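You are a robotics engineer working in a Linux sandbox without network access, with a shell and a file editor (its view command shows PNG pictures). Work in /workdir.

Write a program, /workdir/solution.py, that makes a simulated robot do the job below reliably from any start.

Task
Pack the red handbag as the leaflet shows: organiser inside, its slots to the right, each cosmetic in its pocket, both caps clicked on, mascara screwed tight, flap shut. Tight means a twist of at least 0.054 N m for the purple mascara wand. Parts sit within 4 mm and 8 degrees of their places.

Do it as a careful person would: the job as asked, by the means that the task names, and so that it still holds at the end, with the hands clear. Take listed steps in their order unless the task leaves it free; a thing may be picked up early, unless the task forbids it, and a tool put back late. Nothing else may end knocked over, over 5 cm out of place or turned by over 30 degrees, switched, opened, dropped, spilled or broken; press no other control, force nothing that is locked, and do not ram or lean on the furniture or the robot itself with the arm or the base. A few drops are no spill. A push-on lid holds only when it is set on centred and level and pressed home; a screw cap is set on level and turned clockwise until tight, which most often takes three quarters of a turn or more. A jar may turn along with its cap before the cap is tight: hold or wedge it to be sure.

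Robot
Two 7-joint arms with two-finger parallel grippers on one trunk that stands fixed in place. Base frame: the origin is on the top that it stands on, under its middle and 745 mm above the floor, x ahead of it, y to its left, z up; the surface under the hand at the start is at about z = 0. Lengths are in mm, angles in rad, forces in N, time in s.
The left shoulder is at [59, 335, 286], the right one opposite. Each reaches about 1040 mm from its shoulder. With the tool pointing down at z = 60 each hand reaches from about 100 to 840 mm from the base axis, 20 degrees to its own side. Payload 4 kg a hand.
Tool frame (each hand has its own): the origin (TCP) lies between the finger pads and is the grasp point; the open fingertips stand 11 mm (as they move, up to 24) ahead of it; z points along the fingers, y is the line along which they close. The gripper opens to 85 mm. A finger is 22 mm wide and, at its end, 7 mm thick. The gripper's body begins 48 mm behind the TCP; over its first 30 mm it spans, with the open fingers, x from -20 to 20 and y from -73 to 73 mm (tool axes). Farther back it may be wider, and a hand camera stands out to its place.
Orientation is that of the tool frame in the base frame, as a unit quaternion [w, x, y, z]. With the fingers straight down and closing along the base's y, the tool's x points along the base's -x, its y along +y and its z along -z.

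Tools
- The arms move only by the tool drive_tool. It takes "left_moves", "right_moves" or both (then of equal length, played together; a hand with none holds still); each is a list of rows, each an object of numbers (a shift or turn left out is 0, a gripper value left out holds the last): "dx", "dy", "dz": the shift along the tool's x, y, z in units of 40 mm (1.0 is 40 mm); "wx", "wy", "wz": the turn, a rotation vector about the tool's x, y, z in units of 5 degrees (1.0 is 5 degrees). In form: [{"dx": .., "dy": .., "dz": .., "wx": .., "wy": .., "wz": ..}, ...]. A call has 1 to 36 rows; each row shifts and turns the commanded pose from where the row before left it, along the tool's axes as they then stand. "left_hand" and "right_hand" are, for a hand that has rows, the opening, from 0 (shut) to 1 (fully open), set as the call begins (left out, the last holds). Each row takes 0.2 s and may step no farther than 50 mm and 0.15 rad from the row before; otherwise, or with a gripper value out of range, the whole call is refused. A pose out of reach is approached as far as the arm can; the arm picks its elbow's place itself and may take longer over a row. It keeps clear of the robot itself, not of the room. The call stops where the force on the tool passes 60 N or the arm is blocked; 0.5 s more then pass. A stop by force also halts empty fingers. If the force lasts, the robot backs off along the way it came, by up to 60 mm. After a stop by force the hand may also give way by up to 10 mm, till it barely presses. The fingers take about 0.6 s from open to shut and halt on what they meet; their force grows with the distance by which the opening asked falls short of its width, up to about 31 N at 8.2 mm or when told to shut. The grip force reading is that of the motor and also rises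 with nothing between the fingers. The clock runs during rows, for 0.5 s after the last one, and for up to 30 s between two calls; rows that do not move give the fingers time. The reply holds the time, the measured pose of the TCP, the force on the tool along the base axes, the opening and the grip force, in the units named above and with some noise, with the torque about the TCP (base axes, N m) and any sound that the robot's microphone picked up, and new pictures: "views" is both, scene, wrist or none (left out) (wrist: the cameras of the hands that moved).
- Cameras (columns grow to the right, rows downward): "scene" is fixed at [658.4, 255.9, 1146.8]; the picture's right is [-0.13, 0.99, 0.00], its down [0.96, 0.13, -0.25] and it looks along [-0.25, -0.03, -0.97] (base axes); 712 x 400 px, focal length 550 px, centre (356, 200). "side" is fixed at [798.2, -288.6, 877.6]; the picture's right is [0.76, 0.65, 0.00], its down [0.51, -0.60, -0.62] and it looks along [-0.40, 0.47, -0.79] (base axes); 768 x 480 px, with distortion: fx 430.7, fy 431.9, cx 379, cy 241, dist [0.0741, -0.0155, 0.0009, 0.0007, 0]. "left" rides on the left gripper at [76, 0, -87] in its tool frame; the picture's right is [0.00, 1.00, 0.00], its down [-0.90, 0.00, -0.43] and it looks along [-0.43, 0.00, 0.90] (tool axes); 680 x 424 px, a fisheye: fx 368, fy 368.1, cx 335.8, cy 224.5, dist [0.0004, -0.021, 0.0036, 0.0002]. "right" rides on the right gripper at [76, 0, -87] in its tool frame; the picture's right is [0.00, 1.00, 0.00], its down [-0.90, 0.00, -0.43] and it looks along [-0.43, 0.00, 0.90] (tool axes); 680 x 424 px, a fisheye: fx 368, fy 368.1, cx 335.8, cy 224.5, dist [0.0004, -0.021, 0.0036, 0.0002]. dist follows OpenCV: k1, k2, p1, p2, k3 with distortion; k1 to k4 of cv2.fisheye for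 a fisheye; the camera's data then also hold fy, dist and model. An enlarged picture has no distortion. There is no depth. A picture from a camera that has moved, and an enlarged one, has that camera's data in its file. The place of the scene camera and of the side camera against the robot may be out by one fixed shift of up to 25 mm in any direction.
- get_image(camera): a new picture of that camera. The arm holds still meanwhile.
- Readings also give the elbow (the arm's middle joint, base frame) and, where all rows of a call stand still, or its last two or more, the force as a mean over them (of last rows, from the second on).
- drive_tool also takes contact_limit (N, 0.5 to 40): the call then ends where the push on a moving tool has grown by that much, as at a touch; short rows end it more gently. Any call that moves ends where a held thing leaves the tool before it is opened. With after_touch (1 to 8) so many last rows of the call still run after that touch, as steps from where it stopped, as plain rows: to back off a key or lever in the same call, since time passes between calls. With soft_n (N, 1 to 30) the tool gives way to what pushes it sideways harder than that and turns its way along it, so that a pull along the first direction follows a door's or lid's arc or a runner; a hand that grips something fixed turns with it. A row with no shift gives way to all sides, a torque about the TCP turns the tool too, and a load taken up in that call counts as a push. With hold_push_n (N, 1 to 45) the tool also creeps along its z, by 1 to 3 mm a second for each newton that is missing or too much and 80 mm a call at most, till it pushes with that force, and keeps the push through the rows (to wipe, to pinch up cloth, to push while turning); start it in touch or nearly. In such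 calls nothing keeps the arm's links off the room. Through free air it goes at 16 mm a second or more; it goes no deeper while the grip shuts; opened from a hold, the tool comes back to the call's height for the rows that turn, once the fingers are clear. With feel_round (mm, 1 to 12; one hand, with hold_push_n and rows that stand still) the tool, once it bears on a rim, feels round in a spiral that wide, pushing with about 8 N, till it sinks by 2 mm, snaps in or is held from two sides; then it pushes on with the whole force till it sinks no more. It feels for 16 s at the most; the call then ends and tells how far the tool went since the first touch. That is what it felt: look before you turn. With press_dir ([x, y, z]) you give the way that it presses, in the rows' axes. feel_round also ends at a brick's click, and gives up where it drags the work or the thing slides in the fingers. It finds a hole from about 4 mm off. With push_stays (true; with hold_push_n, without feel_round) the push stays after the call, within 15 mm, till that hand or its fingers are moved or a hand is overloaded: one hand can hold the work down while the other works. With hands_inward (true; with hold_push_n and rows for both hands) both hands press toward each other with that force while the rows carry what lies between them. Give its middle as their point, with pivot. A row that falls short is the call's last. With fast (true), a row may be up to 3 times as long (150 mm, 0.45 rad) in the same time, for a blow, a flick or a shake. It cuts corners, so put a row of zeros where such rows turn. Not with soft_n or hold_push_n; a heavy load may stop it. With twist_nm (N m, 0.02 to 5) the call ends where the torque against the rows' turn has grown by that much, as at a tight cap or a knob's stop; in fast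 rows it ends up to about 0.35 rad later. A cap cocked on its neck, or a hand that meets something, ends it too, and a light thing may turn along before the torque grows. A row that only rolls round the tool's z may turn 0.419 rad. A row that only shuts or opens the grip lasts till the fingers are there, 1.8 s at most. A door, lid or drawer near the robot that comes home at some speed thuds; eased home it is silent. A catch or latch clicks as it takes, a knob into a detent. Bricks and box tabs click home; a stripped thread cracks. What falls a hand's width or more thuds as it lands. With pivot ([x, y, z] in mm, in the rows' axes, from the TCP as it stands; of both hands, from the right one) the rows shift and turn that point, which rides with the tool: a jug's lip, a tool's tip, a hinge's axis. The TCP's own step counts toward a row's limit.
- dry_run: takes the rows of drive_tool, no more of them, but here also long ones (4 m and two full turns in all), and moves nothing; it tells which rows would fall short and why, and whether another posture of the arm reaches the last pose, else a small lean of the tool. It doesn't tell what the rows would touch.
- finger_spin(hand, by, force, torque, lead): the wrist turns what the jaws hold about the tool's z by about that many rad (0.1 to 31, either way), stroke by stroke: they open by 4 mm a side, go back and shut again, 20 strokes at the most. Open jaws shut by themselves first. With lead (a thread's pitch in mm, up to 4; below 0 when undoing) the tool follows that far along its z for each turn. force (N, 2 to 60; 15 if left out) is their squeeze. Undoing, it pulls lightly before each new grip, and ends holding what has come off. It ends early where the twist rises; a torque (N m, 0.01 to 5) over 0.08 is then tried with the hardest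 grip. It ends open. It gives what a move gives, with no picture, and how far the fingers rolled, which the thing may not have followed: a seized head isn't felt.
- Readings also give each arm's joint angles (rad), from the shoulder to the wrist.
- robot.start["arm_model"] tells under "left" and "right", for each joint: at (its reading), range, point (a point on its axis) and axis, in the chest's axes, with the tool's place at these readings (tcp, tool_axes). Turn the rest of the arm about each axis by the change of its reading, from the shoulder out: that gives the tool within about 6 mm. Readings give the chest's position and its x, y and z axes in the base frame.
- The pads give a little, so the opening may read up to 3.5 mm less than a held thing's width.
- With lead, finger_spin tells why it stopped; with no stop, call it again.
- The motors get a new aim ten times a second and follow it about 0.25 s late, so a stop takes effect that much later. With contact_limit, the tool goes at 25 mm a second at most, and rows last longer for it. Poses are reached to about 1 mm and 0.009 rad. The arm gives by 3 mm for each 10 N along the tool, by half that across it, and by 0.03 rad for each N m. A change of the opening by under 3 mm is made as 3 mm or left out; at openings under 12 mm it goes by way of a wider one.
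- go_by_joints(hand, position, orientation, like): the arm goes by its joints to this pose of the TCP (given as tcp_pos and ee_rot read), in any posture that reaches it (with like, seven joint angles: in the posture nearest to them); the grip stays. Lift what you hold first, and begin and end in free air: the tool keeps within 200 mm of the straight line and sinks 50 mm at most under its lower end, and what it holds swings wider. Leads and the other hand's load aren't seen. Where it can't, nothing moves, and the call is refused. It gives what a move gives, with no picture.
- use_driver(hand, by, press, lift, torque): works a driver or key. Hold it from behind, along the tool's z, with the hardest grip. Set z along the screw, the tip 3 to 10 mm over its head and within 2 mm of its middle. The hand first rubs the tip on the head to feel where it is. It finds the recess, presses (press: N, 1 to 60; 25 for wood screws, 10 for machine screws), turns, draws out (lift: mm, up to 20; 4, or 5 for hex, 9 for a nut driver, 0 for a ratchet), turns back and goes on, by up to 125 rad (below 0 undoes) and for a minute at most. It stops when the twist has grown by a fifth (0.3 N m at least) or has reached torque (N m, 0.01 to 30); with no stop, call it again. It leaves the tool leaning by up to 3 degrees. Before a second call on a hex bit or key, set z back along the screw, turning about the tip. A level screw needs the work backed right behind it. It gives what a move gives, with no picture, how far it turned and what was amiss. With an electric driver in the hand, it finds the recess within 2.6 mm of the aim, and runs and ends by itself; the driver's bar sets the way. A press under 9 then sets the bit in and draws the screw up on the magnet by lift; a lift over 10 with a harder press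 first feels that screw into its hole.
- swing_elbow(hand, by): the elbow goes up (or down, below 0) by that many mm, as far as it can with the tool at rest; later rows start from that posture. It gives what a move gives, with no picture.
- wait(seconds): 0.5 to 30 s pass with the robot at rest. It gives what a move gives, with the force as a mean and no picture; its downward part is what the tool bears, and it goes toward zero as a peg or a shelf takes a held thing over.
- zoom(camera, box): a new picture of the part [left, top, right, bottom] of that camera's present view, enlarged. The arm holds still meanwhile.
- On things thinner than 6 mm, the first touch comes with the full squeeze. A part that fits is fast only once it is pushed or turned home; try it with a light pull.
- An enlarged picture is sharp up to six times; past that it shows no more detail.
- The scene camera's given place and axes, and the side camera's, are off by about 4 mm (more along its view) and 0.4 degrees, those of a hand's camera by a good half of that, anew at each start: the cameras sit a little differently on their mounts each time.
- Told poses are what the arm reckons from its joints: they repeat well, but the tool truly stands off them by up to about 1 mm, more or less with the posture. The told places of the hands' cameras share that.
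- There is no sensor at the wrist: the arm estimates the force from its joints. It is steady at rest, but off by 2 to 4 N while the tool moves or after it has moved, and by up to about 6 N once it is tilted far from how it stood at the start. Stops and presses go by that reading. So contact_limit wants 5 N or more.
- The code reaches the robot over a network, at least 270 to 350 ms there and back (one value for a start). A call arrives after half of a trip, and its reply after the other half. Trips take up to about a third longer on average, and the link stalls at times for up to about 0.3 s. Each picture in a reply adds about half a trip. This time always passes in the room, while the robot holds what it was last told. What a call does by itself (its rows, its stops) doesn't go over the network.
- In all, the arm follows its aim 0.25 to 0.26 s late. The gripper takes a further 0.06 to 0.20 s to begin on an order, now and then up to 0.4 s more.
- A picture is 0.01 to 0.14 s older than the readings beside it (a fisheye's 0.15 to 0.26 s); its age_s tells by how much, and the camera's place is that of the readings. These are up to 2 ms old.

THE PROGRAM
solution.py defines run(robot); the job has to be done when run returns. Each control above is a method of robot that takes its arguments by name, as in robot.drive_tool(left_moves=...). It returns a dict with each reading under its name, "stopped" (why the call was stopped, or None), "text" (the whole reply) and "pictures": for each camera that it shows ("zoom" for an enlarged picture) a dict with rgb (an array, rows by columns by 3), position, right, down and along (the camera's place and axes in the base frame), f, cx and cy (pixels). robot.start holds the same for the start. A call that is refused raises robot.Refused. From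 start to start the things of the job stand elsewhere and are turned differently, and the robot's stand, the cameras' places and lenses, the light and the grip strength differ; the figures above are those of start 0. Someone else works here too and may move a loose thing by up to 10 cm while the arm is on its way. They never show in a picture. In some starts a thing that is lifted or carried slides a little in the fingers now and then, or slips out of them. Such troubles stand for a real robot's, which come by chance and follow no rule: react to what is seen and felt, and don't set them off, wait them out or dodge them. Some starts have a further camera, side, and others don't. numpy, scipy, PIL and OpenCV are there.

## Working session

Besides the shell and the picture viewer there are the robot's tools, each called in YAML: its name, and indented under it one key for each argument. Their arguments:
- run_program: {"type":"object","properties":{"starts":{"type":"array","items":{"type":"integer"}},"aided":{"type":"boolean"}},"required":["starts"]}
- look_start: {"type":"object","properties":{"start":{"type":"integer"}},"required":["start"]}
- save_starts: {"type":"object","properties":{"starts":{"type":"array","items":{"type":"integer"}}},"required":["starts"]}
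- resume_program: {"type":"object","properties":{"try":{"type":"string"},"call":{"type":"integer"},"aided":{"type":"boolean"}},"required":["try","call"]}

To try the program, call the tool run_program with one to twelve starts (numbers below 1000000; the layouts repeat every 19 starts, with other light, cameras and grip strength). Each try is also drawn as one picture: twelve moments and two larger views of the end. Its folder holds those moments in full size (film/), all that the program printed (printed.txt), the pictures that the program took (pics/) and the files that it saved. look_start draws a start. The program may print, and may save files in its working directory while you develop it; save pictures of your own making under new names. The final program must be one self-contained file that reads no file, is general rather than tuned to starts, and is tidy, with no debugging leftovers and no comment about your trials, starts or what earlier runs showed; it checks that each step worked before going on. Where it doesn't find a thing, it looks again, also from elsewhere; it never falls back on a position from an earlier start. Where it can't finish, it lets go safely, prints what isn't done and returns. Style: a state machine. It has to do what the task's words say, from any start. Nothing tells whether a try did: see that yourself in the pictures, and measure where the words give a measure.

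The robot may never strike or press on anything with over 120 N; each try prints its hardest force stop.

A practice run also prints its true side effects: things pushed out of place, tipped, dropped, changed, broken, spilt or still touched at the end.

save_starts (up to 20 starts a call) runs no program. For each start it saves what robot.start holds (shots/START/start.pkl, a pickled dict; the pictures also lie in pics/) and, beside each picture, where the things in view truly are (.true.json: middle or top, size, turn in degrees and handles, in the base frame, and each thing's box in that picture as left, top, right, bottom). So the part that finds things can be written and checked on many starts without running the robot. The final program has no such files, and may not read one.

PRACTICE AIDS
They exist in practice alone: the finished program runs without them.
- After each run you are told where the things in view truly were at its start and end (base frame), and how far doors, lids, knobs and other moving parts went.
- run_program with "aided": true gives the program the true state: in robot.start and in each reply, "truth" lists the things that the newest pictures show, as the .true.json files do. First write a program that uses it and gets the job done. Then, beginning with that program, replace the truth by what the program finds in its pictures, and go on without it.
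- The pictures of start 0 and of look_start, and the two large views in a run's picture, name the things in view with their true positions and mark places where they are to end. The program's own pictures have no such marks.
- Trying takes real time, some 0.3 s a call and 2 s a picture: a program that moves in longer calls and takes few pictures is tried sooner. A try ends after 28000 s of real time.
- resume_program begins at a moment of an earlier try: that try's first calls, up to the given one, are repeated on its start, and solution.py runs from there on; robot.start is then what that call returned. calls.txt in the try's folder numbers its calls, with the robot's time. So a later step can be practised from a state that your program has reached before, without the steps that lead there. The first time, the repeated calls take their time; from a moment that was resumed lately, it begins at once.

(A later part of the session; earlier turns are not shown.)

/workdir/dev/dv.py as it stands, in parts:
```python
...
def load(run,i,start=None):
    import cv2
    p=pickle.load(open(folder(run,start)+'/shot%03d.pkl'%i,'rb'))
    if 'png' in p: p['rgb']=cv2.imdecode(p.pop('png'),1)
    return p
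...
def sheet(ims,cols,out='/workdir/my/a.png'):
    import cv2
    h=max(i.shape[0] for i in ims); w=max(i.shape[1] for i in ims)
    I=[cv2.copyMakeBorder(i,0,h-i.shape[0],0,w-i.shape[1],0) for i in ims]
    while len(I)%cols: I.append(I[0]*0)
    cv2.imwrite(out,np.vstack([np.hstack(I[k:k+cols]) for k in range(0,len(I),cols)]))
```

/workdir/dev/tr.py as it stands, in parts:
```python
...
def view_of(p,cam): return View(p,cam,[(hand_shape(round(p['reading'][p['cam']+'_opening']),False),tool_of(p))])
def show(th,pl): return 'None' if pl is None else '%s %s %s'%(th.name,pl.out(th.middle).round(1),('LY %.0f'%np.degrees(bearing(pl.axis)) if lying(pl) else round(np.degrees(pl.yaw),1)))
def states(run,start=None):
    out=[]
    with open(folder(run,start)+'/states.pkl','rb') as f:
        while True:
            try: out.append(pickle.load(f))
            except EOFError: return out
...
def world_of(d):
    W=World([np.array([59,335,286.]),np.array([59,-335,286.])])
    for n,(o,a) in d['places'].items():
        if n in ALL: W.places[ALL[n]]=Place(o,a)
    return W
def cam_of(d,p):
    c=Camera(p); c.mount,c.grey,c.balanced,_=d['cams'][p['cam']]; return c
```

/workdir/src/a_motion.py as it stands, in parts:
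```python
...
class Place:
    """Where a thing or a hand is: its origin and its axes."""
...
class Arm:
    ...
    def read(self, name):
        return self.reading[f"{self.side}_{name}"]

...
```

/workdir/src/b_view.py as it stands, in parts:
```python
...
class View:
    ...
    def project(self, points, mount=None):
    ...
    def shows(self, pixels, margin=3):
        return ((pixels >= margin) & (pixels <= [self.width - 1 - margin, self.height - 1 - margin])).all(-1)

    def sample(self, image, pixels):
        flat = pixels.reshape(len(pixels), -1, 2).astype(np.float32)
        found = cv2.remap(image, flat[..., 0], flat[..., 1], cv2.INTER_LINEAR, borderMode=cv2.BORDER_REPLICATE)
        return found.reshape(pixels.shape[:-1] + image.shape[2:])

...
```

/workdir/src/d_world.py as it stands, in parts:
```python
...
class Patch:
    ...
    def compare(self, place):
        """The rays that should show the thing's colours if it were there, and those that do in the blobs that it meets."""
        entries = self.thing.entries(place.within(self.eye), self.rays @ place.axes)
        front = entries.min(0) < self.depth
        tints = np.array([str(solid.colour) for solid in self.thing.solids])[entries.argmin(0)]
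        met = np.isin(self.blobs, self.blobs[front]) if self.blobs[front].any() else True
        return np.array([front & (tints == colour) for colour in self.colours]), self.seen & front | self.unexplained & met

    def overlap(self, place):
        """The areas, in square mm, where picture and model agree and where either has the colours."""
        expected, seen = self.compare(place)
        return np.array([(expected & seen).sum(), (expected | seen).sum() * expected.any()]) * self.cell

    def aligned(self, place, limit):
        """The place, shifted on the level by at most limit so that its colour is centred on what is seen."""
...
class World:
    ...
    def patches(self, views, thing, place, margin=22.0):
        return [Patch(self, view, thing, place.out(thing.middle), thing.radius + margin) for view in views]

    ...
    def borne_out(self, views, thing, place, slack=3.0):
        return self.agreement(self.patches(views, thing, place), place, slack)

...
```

```bash
cd /workdir; cat src/b_view.py src/c_models.py
```

```text
# ---------------------------------------------------------------- pictures

CAMERA_AXES = ("right", "down", "along")
MIXED = np.array([[0.3, 0.3, 0.3], [1.0, -1.0, 0.0], [0.5, 0.5, -1.0]])
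# Against the grey of the board: hue and how far it may stray (degrees), range of saturation, range of value.
COLOURS = {"red": (350, 18, 0.28, 1.0, 0.06, 1.3), "pink": (343, 16, 0.16, 0.42, 0.55, 3.0),
           "gold": (44, 11.5, 0.32, 1.0, 0.25, 3.0), "orange": (25, 7.5, 0.42, 1.0, 0.3, 3.0),
           "beige": (22, 11, 0.14, 0.38, 0.3, 3.0), "teal": (178, 22, 0.22, 1.0, 0.15, 3.0),
           "purple": (266, 20, 0.2, 1.0, 0.1, 3.0), "black": (0, 180, 0.0, 0.25, 0.0, 0.56)}
# By how much each colour exceeds its surroundings in red, green and blue.
SENSES = {"gold": [0.5, 0.3, -0.8], "red": [0.9, -0.7, -0.2], "purple": [0.2, -0.8, 0.6], "teal": [-0.9, 0.5, 0.4],
          "orange": [0.8, 0.0, -0.8], "pink": [0.8, -0.8, 0.0], "black": [-0.33, -0.33, -0.33]}


class Camera:
    """What is learnt about a camera: its shift and turn away from where it is told to be, and its grey."""

    def __init__(self, picture):
        self.picture, self.mount = picture, np.zeros(6)
        self.grey, self.balanced = np.median(picture["rgb"].reshape(-1, 3), 0), False


class View:
    """A picture with its camera and with what stood in front of that, as pairs of a thing and its place."""

    def __init__(self, picture, camera, screens=()):
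        self.picture, self.camera, self.screens = picture, camera, list(screens)
        self.rgb = cv2.GaussianBlur(picture["rgb"].astype(np.float32), (0, 0), 0.7)
        self.height, self.width = self.rgb.shape[:2]
        self.told_axes = np.array([picture[k] for k in CAMERA_AXES], float)
        self.told_at = np.array(picture["position"], float)
        self.focal = np.array([picture["f"], picture.get("fy", picture["f"])], float)
        self.centre = np.array([picture["cx"], picture["cy"]], float) - 0.5

    def frame(self, mount=None):
        mount = self.camera.mount if mount is None else mount
        return rotvec(mount[3:]) @ self.told_axes, self.told_at + self.told_axes.T @ mount[:3]

    @property
    def eye(self):
        return self.frame()[1]

    def project(self, points, mount=None):
        axes, eye = self.frame(mount)
        q = (np.asarray(points, float) - eye) @ axes.T
        model, k = self.picture.get("model"), self.picture.get("dist")
        if model == "fisheye":
            r = np.hypot(q[..., 0], q[..., 1]) + 1e-9
            a = np.minimum(np.arctan2(r, q[..., 2]), 1.5)
            flat = q[..., :2] * (a * (1 + k[0] * a**2 + k[1] * a**4 + k[2] * a**6 + k[3] * a**8) / r)[..., None]
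        else:
            flat = q[..., :2] / np.maximum(q[..., 2:], 1.0)
            if model == "radial":
                r2 = np.minimum((flat**2).sum(-1, keepdims=True), 2.0)
                flat = flat * (1 + k[0] * r2 + k[1] * r2**2)
        return flat * self.focal + self.centre

    def rays(self, pixels):
        flat = (np.asarray(pixels, float) - self.centre) / self.focal
        model, k = self.picture.get("model"), self.picture.get("dist")
        seen = np.linalg.norm(flat, axis=-1, keepdims=True) + 1e-9
        a = seen
        for _ in range(8 * bool(model)):
            a = seen / (1 + k[0] * a**2 + k[1] * a**4 + (k[2] * a**6 + k[3] * a**8) * (model == "fisheye"))
        side, ahead = (np.sin(a), np.cos(a)) if model == "fisheye" else (a, np.ones_like(a))
        return unit(np.concatenate([flat / seen * side, ahead], -1) @ self.frame()[0])

    def on_level(self, pixels, z):
        rays, eye = self.rays(pixels), self.eye
        return eye + rays * (z - eye[2]) / np.minimum(rays[..., 2:], -1e-3)

    def shows(self, pixels, margin=3):
        return ((pixels >= margin) & (pixels <= [self.width - 1 - margin, self.height - 1 - margin])).all(-1)

    def sample(self, image, pixels):
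        flat = pixels.reshape(len(pixels), -1, 2).astype(np.float32)
        found = cv2.remap(image, flat[..., 0], flat[..., 1], cv2.INTER_LINEAR, borderMode=cv2.BORDER_REPLICATE)
        return found.reshape(pixels.shape[:-1] + image.shape[2:])

    def coloured(self, colour, pixels=None):
        """Which of these pixels, or of all, have this colour."""
        rgb = self.rgb if pixels is None else self.sample(self.rgb, pixels[:, None])
        hue, saturation, value = cv2.split(cv2.cvtColor((rgb / self.camera.grey).astype(np.float32), cv2.COLOR_RGB2HSV))
        middle, stray, pale, strong, dark, bright = COLOURS[colour]
        mask = (np.abs((hue - middle + 180) % 360 - 180) <= stray) & (pale <= saturation) & (saturation <= strong)
        mask &= (dark <= value) & (value <= bright)
        return mask if pixels is None else mask[:, 0]

    def edges(self, points, tangents, outward, reach, colour):
        """Search across each model edge, reach mm either way, for the best step from outside to this colour.

        With no colour, any step will do.
        Gives the pixels found, the normals, mm per pixel and the height of each step.
        """
        pixels = self.project(points)
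        along = unit(self.project(points + 0.2 * tangents) - pixels)
        normals = np.stack([along[:, 1], -along[:, 0]], 1)
        normals *= np.where(((self.project(points + 0.2 * outward) - pixels) * normals).sum(1) < 0, -1, 1)[:, None]
        scale = np.maximum((points - self.eye) @ self.told_axes[2], 20.0) / self.focal[0]
        half = int(np.clip(np.ceil(reach / np.median(scale)), 2, 70))
        offsets = np.arange(-half - 2, half + 3)
        grid = pixels[:, None] + offsets[None, :, None] * normals[:, None]
        profile = sum(self.sample(self.rgb, grid + k * along[:, None]) for k in (-3, -1.5, 0, 1.5, 3)) / 5
        step = (profile[:, 1:-3] - profile[:, 3:-1]) * 0.7 + (profile[:, :-4] - profile[:, 4:]) * 0.3
        score = np.linalg.norm(step @ MIXED.T, axis=2) if colour is None else step @ SENSES[colour]
        peaks = np.zeros_like(score)
        inner = score[:, 1:-1]
        peaks[:, 1:-1] = inner * ((inner >= score[:, :-2]) & (inner >= score[:, 2:]))
        best = np.clip((peaks * (1 - 0.5 * (offsets[2:-2] / half) ** 2)).argmax(1), 1, score.shape[1] - 2)
        index = np.arange(len(points))
        before, top, after = (score[index, best + k] for k in (-1, 0, 1))
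        fine = np.clip(0.5 * (before - after) / np.minimum(before - 2 * top + after, -1e-3), -0.5, 0.5)
        found = pixels + (best - half + fine)[:, None] * normals
        return found, normals, scale, peaks[index, best] * self.shows(found) * self.shows(pixels)


def fit_edges(views, outline, guess, spread, reaches=(4.0, 2.0, 1.0, 0.6), mount_spread=None):
    """Fit a model's parameters to the edges in the views, and on request the camera's mount with them.

    outline(parameters, view, hide) gives groups of (points, tangents, outward, colour, visible).
    Gives the parameters and the share of the visible outline that lies on an edge.
    """
    guess, spread = np.array(guess, float), np.array(spread, float)
    count, mount = len(guess), views[0].camera.mount
    if mount_spread is not None:
        guess, spread = np.r_[guess, mount], np.r_[spread, mount_spread]
    now, share = np.zeros(len(guess)), 0.0
    for reach in reaches:
        values = guess + now * spread
        found, total = [], 0
        for view in views:
            for number, (points, tangents, outward, colour, visible) in enumerate(outline(values[:count], view, True)):
                keep = np.flatnonzero(visible & view.shows(view.project(points)))
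                if len(keep):
                    pixels, normals, scale, height = view.edges(points[keep], tangents[keep], outward[keep], reach, colour)
                    good = height > 2.5
                    weight = np.clip(height / 10.0, 0.3, 1.0)
                    found.append((view, number, keep[good], pixels[good], normals[good], scale[good], weight[good]))
                    total += len(keep)
        if sum(len(f[2]) for f in found) < 8:
            return values[:count], 0.0
        weights = np.concatenate([f[6] for f in found])
        pixel_size = np.concatenate([f[5] for f in found])

        def misses(x):
            values = guess + x * spread
            trial = values[count:] if mount_spread is not None else None
            groups = {id(view): outline(values[:count], view, False) for view in views}
            return np.concatenate([((view.project(groups[id(view)][number][0][keep], trial) - pixels) * normals).sum(1)
                                   * scale for view, number, keep, pixels, normals, scale, _ in found])

        miss = misses(now)
        slopes = np.stack([(misses(now + 0.01 * e) - miss) / 0.01 for e in np.eye(len(now))], 1)
        change, width = np.zeros(len(now)), np.maximum(0.25 * reach, 0.5 * pixel_size)
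        for _ in range(12):
            w = weights / (1 + ((miss + slopes @ change) / width) ** 2) ** 2 / (3.0 * width) ** 2
            change = -np.linalg.solve(slopes.T @ (slopes * w[:, None]) + np.eye(len(now)), slopes.T @ (w * miss) + now)
        now = now + change
        share = float((np.abs(miss + slopes @ change) < np.maximum(0.35, 0.8 * pixel_size)).sum() / total)
        if mount_spread is not None:
            mount[:] = (guess + now * spread)[count:]
    return (guess + now * spread)[:count], share


def ring(centre, radius, count=36, axes=np.eye(3)):
    """Points, tangents and outward directions of a circle about the third of the axes."""
    a = np.arange(count) * 2 * np.pi / count
    outward = np.cos(a)[:, None] * axes[:, 0] + np.sin(a)[:, None] * axes[:, 1]
    return np.asarray(centre) + radius * outward, np.cross(axes[:, 2], outward), outward


def oblong(centre, half_x, half_y, corner=0.0, counts=(10, 10)):
    """The same for a level rectangle with rounded corners."""
    parts = []
    for k in range(4):
        out, tangent = heading(k * np.pi / 2), heading((k + 1) * np.pi / 2)
        depth, half = (half_x, half_y) if k % 2 == 0 else (half_y, half_x)
        s = (np.arange(counts[k % 2]) + 0.5) / counts[k % 2] * 2 - 1
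        points = depth * out + s[:, None] * (half - max(corner, 1.0)) * tangent
        parts.append((points, np.tile(tangent, (len(s), 1)), np.tile(out, (len(s), 1))))
        if corner > 3:
            arc = np.array([heading((k + a) * np.pi / 2) for a in (0.15, 0.38, 0.62, 0.85)])
            parts.append(((depth - corner) * out + (half - corner) * tangent + corner * arc, np.cross(UP, arc), arc))
    points, tangents, outward = (np.concatenate(p) for p in zip(*parts))
    return points + centre, tangents, outward


def joined(curves):
    return tuple(np.concatenate(p) for p in zip(*curves))
# ---------------------------------------------------------------- the things of the job
# The bag's frame has x toward its front and y toward the right end of the leaflet's drawings.

BOARD_TOP, RIM, BAG_FLOOR = 22.0, 137.0, 28.0
HINGE, FLAP_OPEN, FLAP_LONG, FLAP_LIP = np.array([-46.0, 0.0, 140.0]), np.radians(172.0), 98.8, 66.0
DECK, POCKET_FLOOR, PLAY = 35.0, 7.0, 0.4
FACES = np.array([heading(k * np.pi / 8) for k in range(8)] + [UP])


class Solid:
    """A box with rounded upright edges, which is a cylinder when they are fully round."""

    def __init__(self, half, low, high, corner=0.0, colour=None, at=(0.0, 0.0), frame=Place(np.zeros(3))):
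        self.half, self.corner, self.colour = np.array([*half, (high - low) / 2]), corner, colour
        self.place = frame @ Place([*at, (low + high) / 2])
        self.reach = np.abs(FACES) @ (self.half - [corner, corner, 0]) + corner * (FACES[:, 2] == 0)

    def distance(self, q):
        q = np.abs(self.place.within(q)) - self.half + [self.corner, self.corner, 0]
        x, y, height = q[..., 0], q[..., 1], q[..., 2]
        side = np.hypot(np.maximum(x, 0), np.maximum(y, 0)) + np.minimum(np.maximum(x, y), 0) - self.corner
        return np.hypot(np.maximum(side, 0), np.maximum(height, 0)) + np.minimum(np.maximum(side, height), 0)

    def crossing(self, eye, rays):
        """How far along each ray it enters and leaves; infinitely far where it misses."""
        start, speed = FACES @ self.place.within(eye), rays @ (self.place.axes @ FACES.T) + 1e-12
        span = self.reach / np.abs(speed)
        enters, leaves = (-start / speed - span).max(-1), (-start / speed + span).min(-1)
        return np.where((enters < leaves) & (leaves > 0), enters, np.inf), leaves

    def skin(self, spacing):
        counts = np.maximum(2, 2 * (self.half[1::-1] - self.corner) / spacing).astype(int)
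        round_ = self.corner >= self.half[:2].max()
        border = (ring([0, 0, 0], self.corner, max(12, int(5 * self.corner / spacing))) if round_
                  else oblong([0, 0, 0], *self.half[:2], self.corner, counts))[0]
        levels = np.linspace(-self.half[2], self.half[2], 2 + int(2 * self.half[2] / spacing))
        ends = [0.5 * border[::2] + z * UP for z in levels[[0, -1]]]
        return self.place.out(np.concatenate([border + z * UP for z in levels] + ends))


def disc(radius, low, high, colour=None, at=(0.0, 0.0)):
    return Solid((radius, radius), low, high, radius, colour, at)


class Thing:
    """Something made of solids, described in its own frame with z up and its foot at the origin.

    One that can be packed has holds: where the fingertips go, the hand's turn against it and the width between the pads.
    The first is the one for packing. A tube has a hollow: the height and radius of its mouth.
    """

    holds, hollow = (), None

    def __init__(self, name, colour, solids):
        self.name, self.colour, self.solids = name, colour, solids
        corners = np.concatenate([s.place.out(s.half * (np.indices((2, 2, 2)).reshape(3, -1).T * 2 - 1)) for s in solids])
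        self.corners, self.length, self.half = corners, corners[:, 2].max(), np.abs(corners[:, :2]).max(0)
        self.middle = (corners.max(0) + corners.min(0)) / 2
        self.body = max(solids, key=lambda solid: solid.half.prod())
        self.radius = float(np.linalg.norm(corners - self.middle, axis=1).max())

    def distance(self, q):
        return np.min([solid.distance(q) for solid in self.solids], 0)

    def entries(self, eye, rays):
        return np.array([solid.crossing(eye, rays)[0] for solid in self.solids])

    @cached_property
    def skin(self):
        return np.concatenate([solid.skin(float(np.clip(solid.half.min() / 2, 4, 12))) for solid in self.solids])


class Turned(Thing):
    """A round thing, as sections (from, to, radius at from, radius at to, colour) along its axis."""

    def __init__(self, name, colour, sections, grip, turn, hollow=None):
        super().__init__(name, colour, [disc((r0 + r1) / 2, z0, z1, tint) for z0, z1, r0, r1, tint in sections])
        self.sections, self.hollow = sections, hollow
        self.holds = [(grip * UP, turn, 2 * max(min(r0, r1) for _, z1, r0, r1, _ in sections if z1 > grip))]

    def outline(self, eye):
        """The contour as seen from eye, as groups of (points, tangents, outward, colour, visible)."""
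        groups, away, toward = [], max(np.hypot(eye[0], eye[1]), self.half[0] + 0.5), bearing(eye)
        for k, (z0, z1, r0, r1, colour) in enumerate(self.sections):
            share = np.linspace(0, 1, max(2, int((z1 - z0) / 2.5)) + 2)[1:-1, None]
            curves, visible = [], []
            for side in (-1, 1):
                out = heading(toward + side * np.arccos(r0 / away))
                points = (z0 + share * (z1 - z0)) * UP + r0 * out
                curves.append((points, np.tile(UP, (len(share), 1)), np.tile(out, (len(share), 1))))
                visible.append(np.full(len(share), r0 == r1 and away > r0 + 3))
            below = self.sections[k - 1][3] if k else 0.0
            above = self.sections[k + 1][2] if k + 1 < len(self.sections) else 0.0
            for z, r, face, step in ((z0, r0, -1.0, r0 - below), (z1, r1, 1.0, r1 - above)):
                if step > 1.0:
                    points, tangents, out = ring([0, 0, z - 0.3 * face], r - 0.2, 32)
                    curves.append((points, tangents, out + face * UP))
                    visible.append(((eye - points) * out).sum(1) * (eye[2] - z) * face < 0)
            groups.append((*joined(curves), colour, np.concatenate(visible)))
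        return groups


class Slab(Thing):
    """A flat box with rounded edges that stands on its side, long along its x."""

    def __init__(self, name, colour, half, length, rounding=0.0, holds=()):
        super().__init__(name, colour, [Solid(half, 0.0, length, rounding, colour)])
        self.rounding, self.holds = rounding, holds

    def outline(self, eye):
        core, curves, visible = self.solids[0].half - self.rounding, [], []
        for k in range(3):
            along, first, second = np.roll(np.eye(3), -k, 0)
            s = np.linspace(-1, 1, int(np.clip(core[k] / 1.5, 4, 60)))[:, None] * (core[k] - 1.0)
            for a in (first, -first):
                for b in (second, -second):
                    centre = self.middle + (a + b) * core
                    out = unit(np.cross(along, eye - centre))
                    out *= np.sign(out @ (a + b))
                    curves.append((centre + self.rounding * out + s * along, np.tile(along, (len(s), 1)), np.tile(out, (len(s), 1))))
                    visible.append(np.full(len(s), min(out @ a, out @ b) > 0))
        return [(*joined(curves), self.colour, np.concatenate(visible))]


LIPSTICK = Turned("lipstick", "gold", [(0, 34, 9.5, 9.5, "gold"), (34, 56.5, 6.9, 6.9, "gold"), (56.5, 65, 5.7, 5.7, "red"),
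                                       (65, 71, 5.7, 2.0, "red")], 43.0, QUARTER)
MASCARA = Turned("mascara", "purple", [(0, 62, 8.0, 8.0, "purple")], 46.0, QUARTER, hollow=(62.0, 3.5))
PERFUME = Turned("perfume", "teal", [(0, 60, 11.5, 11.5, "teal"), (60, 72, 7.6, 7.6, None), (72, 79, 6.2, 6.2, None),
                                     (79, 80, 6.2, 5.4, None)], 44.0, -QUARTER)
SERUM = Turned("serum", "orange", [(0, 50, 14.0, 14.0, "orange"), (50, 55, 13.0, 9.0, "orange"), (55, 69, 9.5, 9.5, None),
                                   (69, 93, 6.0, 6.0, None)], 57.0, QUARTER)
LIPSTICK_CAP = Turned("lipstick cap", "gold", [(0, 42, 9.5, 9.5, "gold")], 28.0, QUARTER, hollow=(0.0, 7.0))
PERFUME_CAP = Turned("perfume cap", "teal", [(0, 26, 11.5, 11.5, "teal")], 10.0, -QUARTER, hollow=(0.0, 7.5))
WAND = Turned("mascara wand", "purple", [(0, 18, 2.6, 2.6, "black"), (18, 48, 1.6, 1.6, "black"), (48, 83, 8.0, 8.0, "purple")],
              69.0, -QUARTER)
CARTON = Slab("highlighter carton", "pink", (23.0, 8.0), 72.0, 0.5, [((0, 0, 54), 0.0, 16.0), ((0, 0, 54), QUARTER, 46.0)])
COMPACT = Slab("blusher compact", "black", (22.0, 6.0), 60.0, 3.8, [((0, -5, 47), -QUARTER, 44.0), ((0, 0, 42), 0.0, 12.0)])
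BOARD = Slab("work board", None, (160.0, 380.0), BOARD_TOP)
STAND = Thing("wand stand", None, [disc(22.0, 0.0, 5.0), disc(7.0, 5.0, 54.0)])
# The room that is left to the leaflet, which leans on its stand behind the board; in the board's frame.
LEAFLET = Thing("leaflet", None, [Solid((25.0, 250.0), 0.0, 67.0 * k, at=(-165.0 - 50.0 * k, 350.0)) for k in (1, 2, 3, 4)])

POCKETS = {LIPSTICK: -96.0, MASCARA: -64.0, PERFUME: -31.0, SERUM: 33.0, CARTON: 69.0, COMPACT: 101.0}
SEATS = {PERFUME_CAP: (PERFUME, 60.0), LIPSTICK_CAP: (LIPSTICK, 34.0), WAND: (MASCARA, 14.0)}
# The board's own places for the things, in its frame.
RESTS = {LIPSTICK: (25, -330, 10), MASCARA: (25, -260, 10), PERFUME: (25, -190, 10), LIPSTICK_CAP: (105, -330, 10),
         WAND: (105, -260, 28), PERFUME_CAP: (105, -190, 22), SERUM: (70, 200, 22), CARTON: (-40, 220, 10),
         COMPACT: (-40, 300, 10), STAND: (105, -260, 22)}


class Organiser(Thing):
    holds = [((0, 0, 72), 0.0, 10.0), ((0, 0, 76), QUARTER, 44.0)] + [((0, y, 12), QUARTER, 66.0) for y in (-45, 45, -85, 85)]

    def __init__(self):
        super().__init__("organiser", "beige", [Solid((33.0, 116.0), 0.0, DECK, 16.5, "beige"),
                                                Solid((22.0, 5.0), DECK, 100.0, colour="beige")])
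        self.border = oblong([0, 0, DECK], 33.0, 116.0, 16.5, (30, 12))
        self.mouths = joined([oblong([0, y, DECK], *(thing.half + 0.5), counts=(5, 12)) if isinstance(thing, Slab)
                              else ring([0, y, DECK], thing.half[0] + PLAY) for thing, y in POCKETS.items()])

    def outline(self, eye):
        facing_away = ((self.border[0] - eye) * self.border[2]).sum(1) > 0
        return [(*self.mouths, "black", np.ones(len(self.mouths[0]), bool)), (*self.border, None, facing_away)]


class Bag(Thing):
    """The hollow bag, with its flap turned open by this angle."""

    def __init__(self, flap):
        hinge = Place(HINGE, rotvec([0, -flap, 0]))
        super().__init__("handbag", "red", [Solid((44.2, 123.6), BOARD_TOP, RIM, 28.0, "red"),
                                            Solid((FLAP_LONG / 2, 127.0), -2.5, 2.5, 0.0, "red", (FLAP_LONG / 2, 0), hinge),
                                            Solid((2.5, 127.0), -FLAP_LIP, 0.0, 0.0, "red", (FLAP_LONG - 2.5, 0), hinge)])
        self.inside = Solid((41.2, 120.6), BAG_FLOOR, 2000.0, 25.0)
        self.rim = oblong([0, 0, RIM - 0.7], 44.2, 123.6, 28.0, (36, 16))

    def distance(self, q):
        shell = np.maximum(self.solids[0].distance(q), -self.inside.distance(q))
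        return np.min([shell] + [solid.distance(q) for solid in self.solids[1:]], 0)

    def entries(self, eye, rays):
        found, (enters, leaves) = super().entries(eye, rays), self.inside.crossing(eye, rays)
        found[0] = np.where((enters <= found[0]) & (found[0] < leaves), leaves, found[0])
        return found

    def outline(self, eye):
        points, _, outward = self.rim
        return [(*self.rim, "red", (((points - eye) * outward).sum(1) > 0) & (points[:, 0] > -30))]


@lru_cache(maxsize=None)
def hand_shape(opening, with_wrist=True):
    """The fingers, and the gripper's body, camera and wrist behind them, in the tool's frame."""
    tip, half, solids = tip_reach(opening), opening / 2, []
    for side in (-1, 1):
        for wide, inner, outer, near, far in ((11, half, half + 7, 0, 6.5), (11, half, half + 13.3, 6.5, 40),
                                              (14, half, half + 32, 40, 52), (16, half / 2, half + 44, 52, 72)):
            solids.append(Solid((wide, (outer - inner) / 2), tip - far, tip - near, colour="robot",
                                at=(0, side * (inner + outer) / 2)))
    if with_wrist:
        solids += [Solid((20, 66 + opening / 12), -90, -47), disc(39, -170, -88), disc(47, -360, -170),
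                   Solid((13, 18), -128, -84, at=(-43, 0)), Solid((21, 22), -124, -79, at=(81, 0)),
                   Solid((23, 46), -175, -124, at=(63, 0))]
    return Thing("hand", None, solids)


ORGANISER, BAG, SHUT_BAG = Organiser(), Bag(FLAP_OPEN), Bag(0.0)
```

```bash
cd /workdir; cat dev/hooks.py; cat /tmp/sub.py; cat /tmp/t.sh; cat dev/sol_dev.py dev/build.py
```

```text
"""dev only: run the job with logging"""
import sys; sys.path.insert(0,'/workdir/dev')
import time,traceback
exec(open('/workdir/dev/tr.py').read())
def wrap_log(cls,name,fmt):
    f=getattr(cls,name)
    def g(self,*a,**k):
        t0=time.process_time(); r=f(self,*a,**k); m=fmt(self,r,*a,**k)
        if m: log('   ',name,m,'(%.1fs)'%(time.process_time()-t0))
        return r
    setattr(cls,name,g)
DEPTH=[0]
def quiet(cls,name):
    f=getattr(cls,name)
    def g(self,*a,**k):
        DEPTH[0]+=1
        try: return f(self,*a,**k)
        finally: DEPTH[0]-=1
    setattr(cls,name,g)
ROBOT=[None]; OV=[0]
def tr(th):
    t=ROBOT[0].truth.get(NAMES.get(th)) if ROBOT[0] else None
    return '' if not t else 'TRUE %s %s t%s'%(t['centre'],t['yaw'],t['tilt'])
def draw(W,view,pairs,tag):
    g=[]
    for th,pl in pairs: g+=W.outline(th,pl,view,True)
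    im=overlay(view,g); cv2.putText(im,tag,(5,20),0,.6,(0,255,255),2); cv2.imwrite('ov%03d.jpg'%OV[0],im); OV[0]+=1
    return 'ov%03d'%(OV[0]-1)
for n in ('search','oriented'): quiet(World,n)
quiet(Planner,'plan')
wrap_log(World,'search',lambda W,r,views,th,*a,**k:'%s -> %s %.2f %s'%(th.name,show(th,r[0]),r[1],tr(th)))
wrap_log(World,'refit',lambda W,r,views,th,g,*a,**k:None if DEPTH[0] else '%s share %.2f moved %s %s %s'%(show(th,r[0]),r[1],(r[0].origin-g.origin).round(1),tr(th),draw(W,views[-1],[(th,r[0])],'%s %.2f'%(th.name,r[1])) if views else ''))
wrap_log(World,'borne_out',lambda W,r,views,th,*a,**k:None if DEPTH[0] else '%s %.2f'%(th.name,r))
wrap_log(World,'hollowness',lambda W,r,view,th,pl:'%s %s %s'%(th.name,r,draw(W,view,[(th,pl)],'hollow')))
def plan_text(P,r,th,pl,*a):
    if DEPTH[0]: return
    if r is None: return 'none'
    return '%s %s cost %.2f direct %s tcp %s psi %.0f axis %s open %.0f out %d landing %s'%(th.name,r.hand.side,r.cost,r.direct,r.pose.origin.round(),np.degrees(r.pose.psi),r.pose.axis.round(2),r.opening,len(r.way_out),show(th,r.landing))
wrap_log(Planner,'plan',plan_text)
def terr(h,th,old):
    t=ROBOT[0].truth.get(NAMES.get(th))
    if not t: return ''
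    e=h.pose.within(t['centre'])-old.out(th.middle)
    return '%s true-old(tool) %s tilt %s'%('SLID' if np.linalg.norm(e)>3.2 or 2<t['tilt']<45 else '',e.round(1),t['tilt'])
_ch=Hand.check_hold
def check_hold(self,view):
    old=self.hold; t0=time.process_time(); _ch(self,view); th=self.thing; pl=self.pose@self.hold
    sh=self.world.fit([view],th,pl,self.pose,[.01,0,0,0,0,0],(.6,))[1]; ag=self.world.borne_out([view],th,pl,0.) if 0 else self.world.agreement(self.world.patches([view],th,pl),pl,0.)
    log('    hold',th.name,'shift',(self.hold.origin-old.origin).round(1),'turn',np.degrees(unrot(self.hold.axes@old.axes.T)).round(1),'share %.2f agree %.2f'%(sh,ag),terr(self,th,old),draw(self.world,view,[(th,pl)],'hold'),'(%.1fs)'%(time.process_time()-t0))
Hand.check_hold=check_hold
def state_hook(name):
    f=getattr(Job,name)
    def g(self):
        log('==',name.upper(),self.thing and self.thing.name,'call',ROBOT[0].n,'t',ROBOT[0].last['t'])
        ROBOT[0].snap(self,name)
        if STOP and STOP(self,name): raise SystemExit
        try: return f(self)
        except Trouble as e: log('!! TROUBLE',e); raise
    setattr(Job,name,g)
STOP=None
for st in State:
    if st is not State.END: state_hook(st.name.lower())
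def snap(s,job,name):
    d=dict(state=name,call=s.n,places={th.name:(pl.origin,pl.axes) for th,pl in job.places.items()},cams={h.side:(h.camera.mount.copy(),h.camera.grey,h.camera.balanced,h.parked) for h in job.hands},
      packed=[t.name for t in job.packed],sure=[t.name for t in job.sure],thing=job.thing and job.thing.name,hand=job.hand.side,calibrated=job.calibrated,
      hold=job.hand.thing and (job.hand.hold.origin,job.hand.hold.axes,job.hand.width))
    with open('states.pkl','ab') as f: pickle.dump(d,f)
Log.snap=snap
def dev_run(robot):
    pickle.dump({k:v for k,v in robot.start.items()},open('start.pkl','wb')); robot=ROBOT[0]=Log(robot)
    try: Job(robot).run()
    except SystemExit: pass
    except Exception: log(traceback.format_exc()); print(traceback.format_exc()[-900:])
    log('END t',robot.last['t'],'calls',robot.n,'cpu %.0f'%time.process_time())
def restore(robot,run,start,call=None,state=None):
    """a Job as it stood at the last snapshot at or before the call"""
    robot=ROBOT[0]=Log(robot); now=robot.start
    f=folder(run,start)+'/start.pkl'
    robot.start=pickle.load(open(f if os.path.exists(f) else '/workdir/shots/%d/start.pkl'%start,'rb'))
    J=Job(robot); d=[x for x in states(run,start) if x['call']<=call and state in(None,x['state'])][-1]
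    for n,(o,a) in d['places'].items():
        if n in ALL: J.places[ALL[n]]=Place(o,a)
    H={h.side:h for h in J.hands}
    for k,h in H.items():
        h.camera.mount,h.camera.grey,h.camera.balanced,h.parked=d['cams'][k]; h.reading=now
    J.packed=[ALL[n] for n in d['packed']]; J.sure={ALL[n] for n in d['sure']}; J.thing=ALL.get(d['thing']); J.hand=H[d['hand']]; J.calibrated=d['calibrated']
    if d['hold']:
        J.hand.thing=J.thing; J.hand.hold=Place(*d['hold'][:2]); J.hand.width=d['hold'][2]; J.plan=Grasp(None,0,0,True)
    robot.n=call; robot.last=now
    return J
def rel(J):
    J.hand.look(); T=ROBOT[0].truth; w,t=T['purple mascara wand'],T['purple mascara']
    return 'rel %d wand %s %s tube %s'%((t['yaw']-w['yaw'])%360,w['yaw'],w['foot_top_z'],t['yaw'])

_fo=Arm.follow
def follow(self,poses,*a,**k):
    j=np.array(self.read("joint angles")); n=ROBOT[0].n
    for pose in poses:
        for _ in range(3):
            tool,points,axes=self.forward(j); sl=np.r_[np.cross(axes,tool.origin-points).T/1000,axes.T]
            j=j+sl.T@np.linalg.solve(sl@sl.T+1e-4*np.eye(6),np.r_[(pose.origin-tool.origin)/1000,unrot(pose.axes@tool.axes.T)])
    r=_fo(self,poses,*a,**k); e=np.array(self.read('elbow'))
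    if r and ROBOT[0].n==n+1 and np.linalg.norm(points[3]-e)>40: log('    ELBOW sim',points[3].round(),j,'real',self.read('joint angles'))
    if self.behind(e)>120: log('    BEHIND',round(self.behind(e)))
    return r
Arm.follow=follow

_fo2=Arm.follow
def follow2(self,poses,*a,**k):
    if BAG in self.world.places and LEAFLET in self.world.places:
        pts=np.concatenate([self.bulk(o) for o in (self.opening,k.get('opening')) if o is not None])
        sw=np.concatenate([p.out(pts) for p in between([self.pose]+list(poses),8.0)])
        q=self.world.places[BAG].within(sw); d=min(s.distance(q).min() for s in BAG.solids[1:])
        if d<12 and 'contact_limit' not in k: log('    NEAR flap %.0f'%d)
        if len(poses)>6 and np.linalg.norm((poses[-1].origin-self.pose.origin)[:2])>60:
            for (th,_),c in zip(self.world.others([self.thing]),self.world.clearances(sw,[self.thing],10.)):
                if c<10: log('    NEAR',th.name,'%.0f'%c)
    return _fo2(self,poses,*a,**k)
Arm.follow=follow2
A,B,C,D,E,F=['/workdir/src/'+n for n in ('a_motion.py','b_view.py','c_models.py','d_world.py','e_hands.py','f_job.py')]
def sub(f,a,b,n=1):
    s=open(f).read(); assert s.count(a)>=1,(f,a); assert n==0 or s.count(a)==n,(f,a,s.count(a)); open(f,'w').write(s.replace(a,b))
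def block(f,a,b,new):
    s=open(f).read(); i=s.index(a); j=s.index(b,i+1); open(f,'w').write(s[:i]+new+s[j:])
#!/bin/bash
# usage: t.sh run start pattern before after [nth]
f=/workdir/runs/$(printf %03d $1)_start$2/log.txt
n=$(grep -n -- "$3" $f | sed -n "${6:-1}p" | cut -d: -f1)
sed -n "$((n-$4>1?n-$4:1)),$((n+$5))p" $f | sed 's/stopped in row.*force on the tool changed.*t \([0-9.]*\)$/TOUCH t \1/; s/ ([0-9.]*s)$//' | cut -c1-${W:-210}
exec(open('/workdir/dev/hooks.py').read())
run=dev_run
import sys; sys.path.insert(0,'/workdir/dev')
from dv import source
open('/workdir/solution.py','w').write(source())
```

```bash
cd /workdir; cat dev/dv.py dev/tr.py; grep -n "carton" runs/037_start56/log.txt | head -20 | cut -c1-220; ls runs/037_start56/pics | head -30
```

```text
"""dev helpers: wraps robot to log calls"""
import sys,pickle,numpy as np,glob,os
np.set_printoptions(precision=2,suppress=True,linewidth=220)
def extra(r):
    keep=[l for l in r['text'].split('\n') if not l.startswith(('t:','left_','right_','chest','left joints','right joints','stops so far'))]
    return ' | '.join(keep)
def log(*a):
    with open('log.txt','a') as f: print(*a,file=f)
class Log:
    def __init__(s,robot,verbose=True):
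        s.r=robot; s.start=dict(robot.start); s.Refused=robot.Refused; s.n=0; s.k=0; s.truth={}; s.v=verbose
        if 'arm_model' not in s.start: s.start['arm_model']=pickle.load(open('/workdir/shots/0/start.pkl','rb'))['arm_model']
        s.upd(robot.start); s.last=robot.start
    def upd(s,r):
        for t in r.get('truth') or []: s.truth[t['name']]=t
    def __getattr__(s,name):
        def f(**k):
            r=getattr(s.r,name)(**k); s.n+=1; s.upd(r)
            if 'left_tcp_pos' in r: s.last=r
            if name in('zoom','get_image'):
                pic=dict(list(r['pictures'].values())[0]); pic['cam']=k['camera']; pic['truth']=r.get('truth'); pic['reading']={a:v for a,v in s.last.items() if a not in('pictures','truth','text')}
                import cv2
                pic['png']=cv2.imencode('.png',pic.pop('rgb'))[1]
                pickle.dump(pic,open('shot%03d.pkl'%s.k,'wb'))
                if s.v: log(' #%d shot %d'%(s.n,s.k),k['camera'],extra(r)[-80:] if 'heard' in r['text'] else '')
                s.k+=1
            elif s.v and name!='dry_run':
                h=k.get('hand') or ('right' if 'right_moves' in k else 'left')
                o={a:(round(v,2) if isinstance(v,float) else v) for a,v in k.items() if not a.endswith('_moves') and a not in('position','orientation','like','hand')}
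                log(' #%d'%s.n,name[:5],h[0],len(k.get(h+'_moves',[])),o or '',r[h+'_tcp_pos'],'F',r[h+'_contact_force'],'op',r[h+'_opening'],'E',[round(v) for v in r[h+'_elbow']],r['stopped'] or '',extra(r),'t',r['t'])
            return r
        return f
def source(*parts):
    return '\n\n'.join(open(f).read() for f in sorted(glob.glob('/workdir/src/*.py')) if not parts or f.split('/')[-1][0] in parts)
def folder(run,start=None): return glob.glob('/workdir/runs/%03d_start%s'%(run,'*' if start is None else start))[0]
def load(run,i,start=None):
    import cv2
    p=pickle.load(open(folder(run,start)+'/shot%03d.pkl'%i,'rb'))
    if 'png' in p: p['rgb']=cv2.imdecode(p.pop('png'),1)
    return p
def overlay(view,groups,s=1.0,gain=1.3):
    import cv2
    im=np.clip(255*(view.picture['rgb'][...,::-1]/255.)**(1/gain),0,255).astype(np.uint8)
    im=cv2.resize(im,None,fx=s,fy=s,interpolation=cv2.INTER_CUBIC if s>=1 else cv2.INTER_AREA)
    for g in groups:
        px=(view.project(g[0])+.5)*s-.5
        for (x,y),v in zip(px,g[4]):
            if abs(x)<5000 and abs(y)<5000 and v: cv2.circle(im,(int(x*16),int(y*16)),14,(0,255,0),-1,cv2.LINE_AA,4)
    return im
def sheet(ims,cols,out='/workdir/my/a.png'):
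    import cv2
    h=max(i.shape[0] for i in ims); w=max(i.shape[1] for i in ims)
    I=[cv2.copyMakeBorder(i,0,h-i.shape[0],0,w-i.shape[1],0) for i in ims]
    while len(I)%cols: I.append(I[0]*0)
    cv2.imwrite(out,np.vstack([np.hstack(I[k:k+cols]) for k in range(0,len(I),cols)]))
import sys; sys.path.insert(0,'/workdir/dev')
from dv import *
exec(source(*globals().get('PARTS','abcdef')))
rad=np.radians
NAMES={LIPSTICK:'gold lipstick',MASCARA:'purple mascara',PERFUME:'teal perfume spray',SERUM:'orange serum bottle',LIPSTICK_CAP:'gold lipstick cap',PERFUME_CAP:'teal perfume cap',WAND:'purple mascara wand',CARTON:'pink highlighter carton',COMPACT:'black blusher compact',ORGANISER:'beige organiser',BAG:'red handbag',BOARD:'white work board',STAND:'steel wand stand'}
def true_places(T):
    P={}
    for th,n in NAMES.items():
        t=T.get(n)
        if t and t['tilt']<30: P[th]=Place.level([*t['centre'][:2],0 if th is BAG else t['foot_top_z'][0]],rad(t['yaw']-90))
    return P
def tool_of(p):
    r=p['reading']; c=p['cam']; w,x,y,z=r[c+'_ee_rot']
    return Place(r[c+'_tcp_pos'],Rotation.from_quat([x,y,z,w]).as_matrix())
def view_of(p,cam): return View(p,cam,[(hand_shape(round(p['reading'][p['cam']+'_opening']),False),tool_of(p))])
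def show(th,pl): return 'None' if pl is None else '%s %s %s'%(th.name,pl.out(th.middle).round(1),('LY %.0f'%np.degrees(bearing(pl.axis)) if lying(pl) else round(np.degrees(pl.yaw),1)))
def states(run,start=None):
    out=[]
    with open(folder(run,start)+'/states.pkl','rb') as f:
        while True:
            try: out.append(pickle.load(f))
            except EOFError: return out
ALL={t.name:t for t in [*NAMES,LEAFLET]}
def world_of(d):
    W=World([np.array([59,335,286.]),np.array([59,-335,286.])])
    for n,(o,a) in d['places'].items():
        if n in ALL: W.places[ALL[n]]=Place(o,a)
    return W
def cam_of(d,p):
    c=Camera(p); c.mount,c.grey,c.balanced,_=d['cams'][p['cam']]; return c
21:    borne_out highlighter carton 0.16 (0.0s)
30:    search highlighter carton -> None 0.00 TRUE [310.0, 510.0, 46.0] 90.0 t0 (0.3s)
39:    search highlighter carton -> None 0.00 TRUE [310.0, 510.0, 46.0] 90.0 t0 (0.0s)
46:    search highlighter carton -> None 0.00 TRUE [310.0, 510.0, 46.0] 90.0 t0 (0.0s)
51:    search highlighter carton -> None 0.00 TRUE [310.0, 510.0, 46.0] 90.0 t0 (0.1s)
54:    search highlighter carton -> highlighter carton [310.4 509.6  58. ] 0.1 0.31 TRUE [310.0, 510.0, 46.0] 90.0 t0 (0.5s)
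58:    search highlighter carton -> highlighter carton [308.1 505.3  58. ] 2.3 0.31 TRUE [310.0, 510.0, 46.0] 90.0 t0 (0.5s)
000_left.json
000_left.png
000_right.json
000_right.png
000_scene.json
000_scene.png
000_side.json
000_side.png
007_scene.json
007_scene.png
008_side.json
008_side.png
011_left.json
011_left.png
013_left.json
013_left.png
016_left.json
016_left.png
019_left.json
019_left.png
022_left.json
022_left.png
026_left.json
026_left.png
029_zoom.json
029_zoom.png
031_zoom.json
031_zoom.png
034_zoom.json
034_zoom.png
```

```bash
cd /workdir; cat > /tmp/c1.py <<'E'
exec(open('/workdir/dev/tr.py').read())
S=states(37,56); d=S[1]; print(d['state'],d['cams'])
ims=[]
for i in range(2,8):
    p=load(37,i,56); cam=cam_of(d,p); v=view_of(p,cam)
    c=np.array([310.,510.,60.]); px=v.project(c)
    if not v.shows(px[None],20)[0]: print(i,'out'); continue
    x,y=px.astype(int); crop=p['rgb'][max(0,y-40):y+40,max(0,x-40):x+40]
    ims.append(cv2.resize(np.ascontiguousarray(crop[...,::-1]),(400,400),interpolation=cv2.INTER_CUBIC))
    for q in ([310,510,81.9],[310,502,60],[310,518,60],[333,510,60],[287,510,60]):
        pp=v.project(np.array([q],float)); rgb=v.sample(v.rgb,pp[:,None])[0,0]; hsv=cv2.cvtColor((rgb/cam.grey).astype(np.float32)[None,None],cv2.COLOR_RGB2HSV)[0,0]
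        print(i,q,rgb.round(),hsv)
sheet(ims,3)
E
python3 /tmp/c1.py
```

```text
calibrate {'left': (array([0., 0., 0., 0., 0., 0.]), array([127.63, 118.23, 110.31], dtype=float32), True, False), 'right': (array([0., 0., 0., 0., 0., 0.]), array([122., 113., 100.]), False, True)}
2 [310, 510, 81.9] [172. 114. 122.] [337.46   0.28   1.35]
2 [310, 502, 60] [97. 67. 64.] [355.89   0.25   0.76]
2 [310, 518, 60] [99. 59. 63.] [344.86   0.36   0.78]
2 [333, 510, 60] [97. 60. 63.] [345.43   0.32   0.76]
2 [287, 510, 60] [132. 114. 108.] [343.21   0.07   1.03]
3 [310, 510, 81.9] [196. 131. 140.] [337.36   0.28   1.53]
3 [310, 502, 60] [119.  64.  69.] [347.79   0.42   0.93]
3 [310, 518, 60] [93. 53. 57.] [345.93   0.38   0.73]
3 [333, 510, 60] [108.  60.  64.] [346.77   0.4    0.84]
3 [287, 510, 60] [116.  63.  67.] [347.95   0.41   0.91]
4 out
5 out
6 [310, 510, 81.9] [176. 109. 119.] [339.36   0.33   1.38]
6 [310, 502, 60] [174. 108. 119.] [338.53   0.33   1.36]
6 [310, 518, 60] [148. 122. 107.] [19.96  0.16  1.16]
6 [333, 510, 60] [150.  97. 103.] [341.11   0.3    1.18]
6 [287, 510, 60] [117. 107. 102.] [264.84   0.02   0.93]
7 [310, 510, 81.9] [203. 144. 151.] [336.46   0.23   1.59]
7 [310, 502, 60] [111.  83.  80.] [353.17   0.19   0.87]
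7 [310, 518, 60] [206. 147. 153.] [336.27   0.23   1.61]
7 [333, 510, 60] [203. 144. 151.] [335.58   0.24   1.59]
7 [287, 510, 60] [118.  81.  82.] [344.72   0.26   0.92]
```

View /workdir/my/a.png

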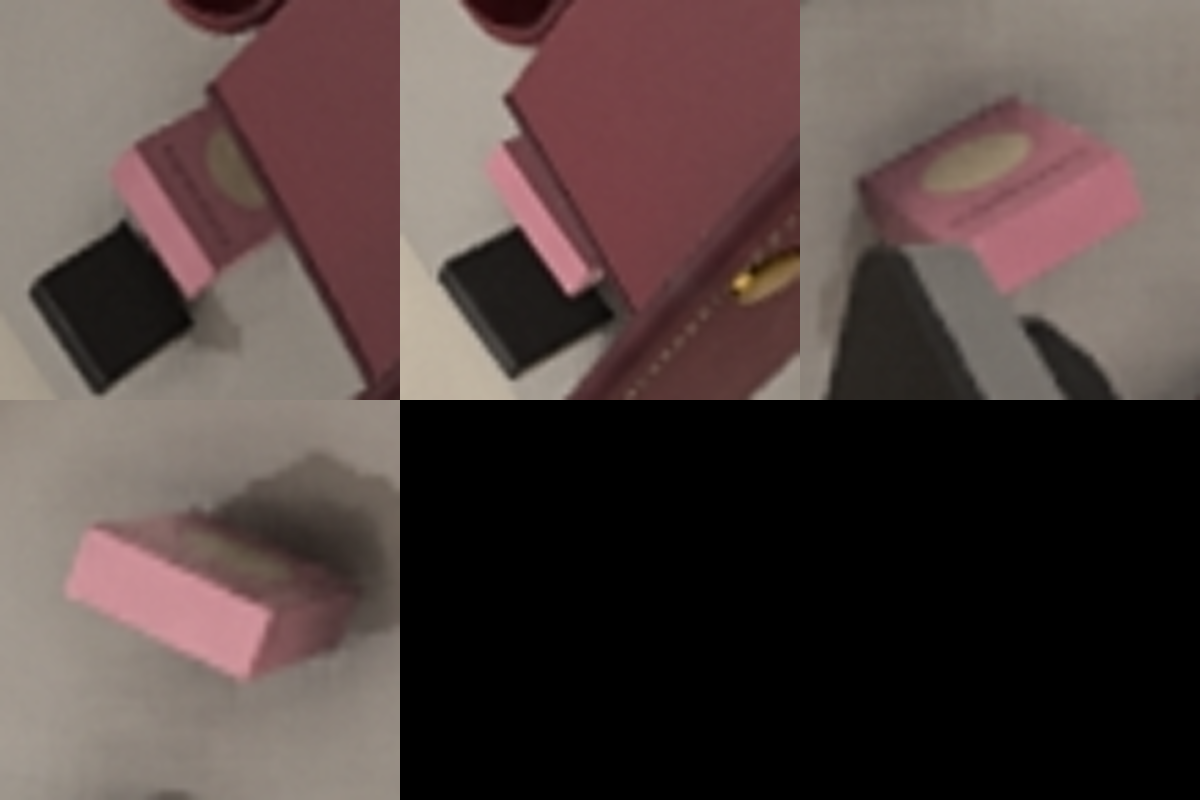

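```bash
cd /workdir; cat > /tmp/c2.py <<'E'
exec(open('/workdir/dev/tr.py').read())
S=states(37,56); d=S[1]; W=world_of(d)
for th,pl in W.places.items(): print(show(th,pl))
pl=Place([310.,510.,10.]); ims=[]
for i in (2,3,6,7):
    p=load(37,i,56); cam=cam_of(d,p); v=view_of(p,cam)
    pa=W.patches([v],CARTON,pl)[0]; al=pa.aligned(pl,3.); e,s=pa.compare(al); n=int(np.sqrt(e.shape[1]))
    print(i,pa.overlap(al),W.borne_out([v],CARTON,pl))
    im=np.zeros((n,n,3),np.uint8); im[...,1]=e[0].reshape(n,n)*255; im[...,2]=s[0].reshape(n,n)*255; im[...,0]=pa.seen[0].reshape(n,n)*160
    ims.append(cv2.resize(im,(300,300),interpolation=0))
sheet(ims,4)
E
python3 /tmp/c2.py; sed -n 1,24p runs/037_start56/log.txt | cut -c1-200
```

```text
robot [ 36.   0. 450.] 0.0
handbag [311.5 289.7 120.6] -0.2
work board [351.3 287.9  11. ] -0.2
serum [421.8 487.8  68.5] -0.2
blusher compact [312.1 588.1  40. ] -0.2
wand stand [455.6  27.7  49. ] -0.2
leaflet [ 62.2 638.7 134. ] -0.2
perfume [145.9 257.3  11.5] LY -178
organiser [255.5  30.5  72. ] -0.2
perfume cap [455.8  96.8  35. ] 0.0
mascara wand [409.   27.6  30. ] LY 179
lipstick cap [530.2 -54.3   9.5] LY 71
lipstick [ 473.2 -106.2   35.5] 0.0
mascara [376.5  28.7  53. ] 0.0
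2 [1325.88 8188.5 ] 0.16191983122362869
3 [ 423.24 8637.65] 0.048999999999999995
6 [1494.31 1908.92] 0.7828054298642534
7 [1287.01 1649.79] 0.7801047120418848
== SURVEY organiser call 0 t 0.0
 #1 drive l 34  [284.3, 599.5, 399.9] F [2.2, -1.3, 2.5] op 85.2 E [158, 313, 695]   t 7.6
 #2 swing l 0 {'by': 300.0} [284.3, 599.5, 400.0] F [2.5, -1.9, 1.4] op 85.2 E [141, 320, 699]  left hand out of reach, approached as far as the arm can: row 1 t 9.0
 #3 drive r 28  [300.0, -419.7, 379.9] F [1.8, -0.9, -1.5] op 85.2 E [-9, -360, 700]   t 15.6
 #4 swing r 0 {'by': 300.0} [300.1, -419.6, 379.8] F [1.8, -0.9, -1.5] op 85.2 E [-9, -360, 700]  right hand out of reach, approached as far as the arm can: row 1 t 16.7
 #5 shot 0 scene 
    search handbag -> handbag [295.1 302.9 120.6] 179.9 0.86 TRUE [360.0, 290.0, 80.0] 90.0 t0 (1.1s)
 #6 shot 1 side 
    search handbag -> handbag [288.8 311.4 120.6] 0.0 0.69 TRUE [360.0, 290.0, 80.0] 90.0 t0 (1.0s)
 #7 drive l 16 {'left_hand': 1.0} [167.0, 150.5, 391.7] F [2.2, -0.3, 1.1] op 85.2 E [34, 434, 693]   t 24.2
 #8 shot 2 left 
    search handbag -> handbag [311.5 289.7 120.6] -0.2 0.92 TRUE [360.0, 290.0, 80.0] 90.0 t0 (0.6s)
    refit work board [351.3 287.9  11. ] -0.2 share 0.85 moved [-0.3 -1.6  0. ] TRUE [350.0, 290.0, 11.0] 90.0 t0 ov000 (0.0s)
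    borne_out perfume 0.00 (0.0s)
    borne_out mascara 0.00 (0.0s)
    borne_out lipstick 0.00 (0.0s)
    borne_out perfume cap 0.00 (0.0s)
    borne_out lipstick cap 0.00 (0.0s)
    borne_out mascara wand 0.00 (0.0s)
    borne_out blusher compact 0.88 (0.0s)
    borne_out highlighter carton 0.16 (0.0s)
    borne_out serum 0.79 (0.0s)
    search organiser -> organiser [255.5  30.5  72. ] -0.2 0.80 TRUE [255.0, 32.0, 72.0] 90.0 t0 (0.2s)
    search perfume -> perfume [145.9 257.3  11.5] LY -178 0.83 TRUE [145.0, 258.0, 11.0] -88.0 t90 (0.6s)
```

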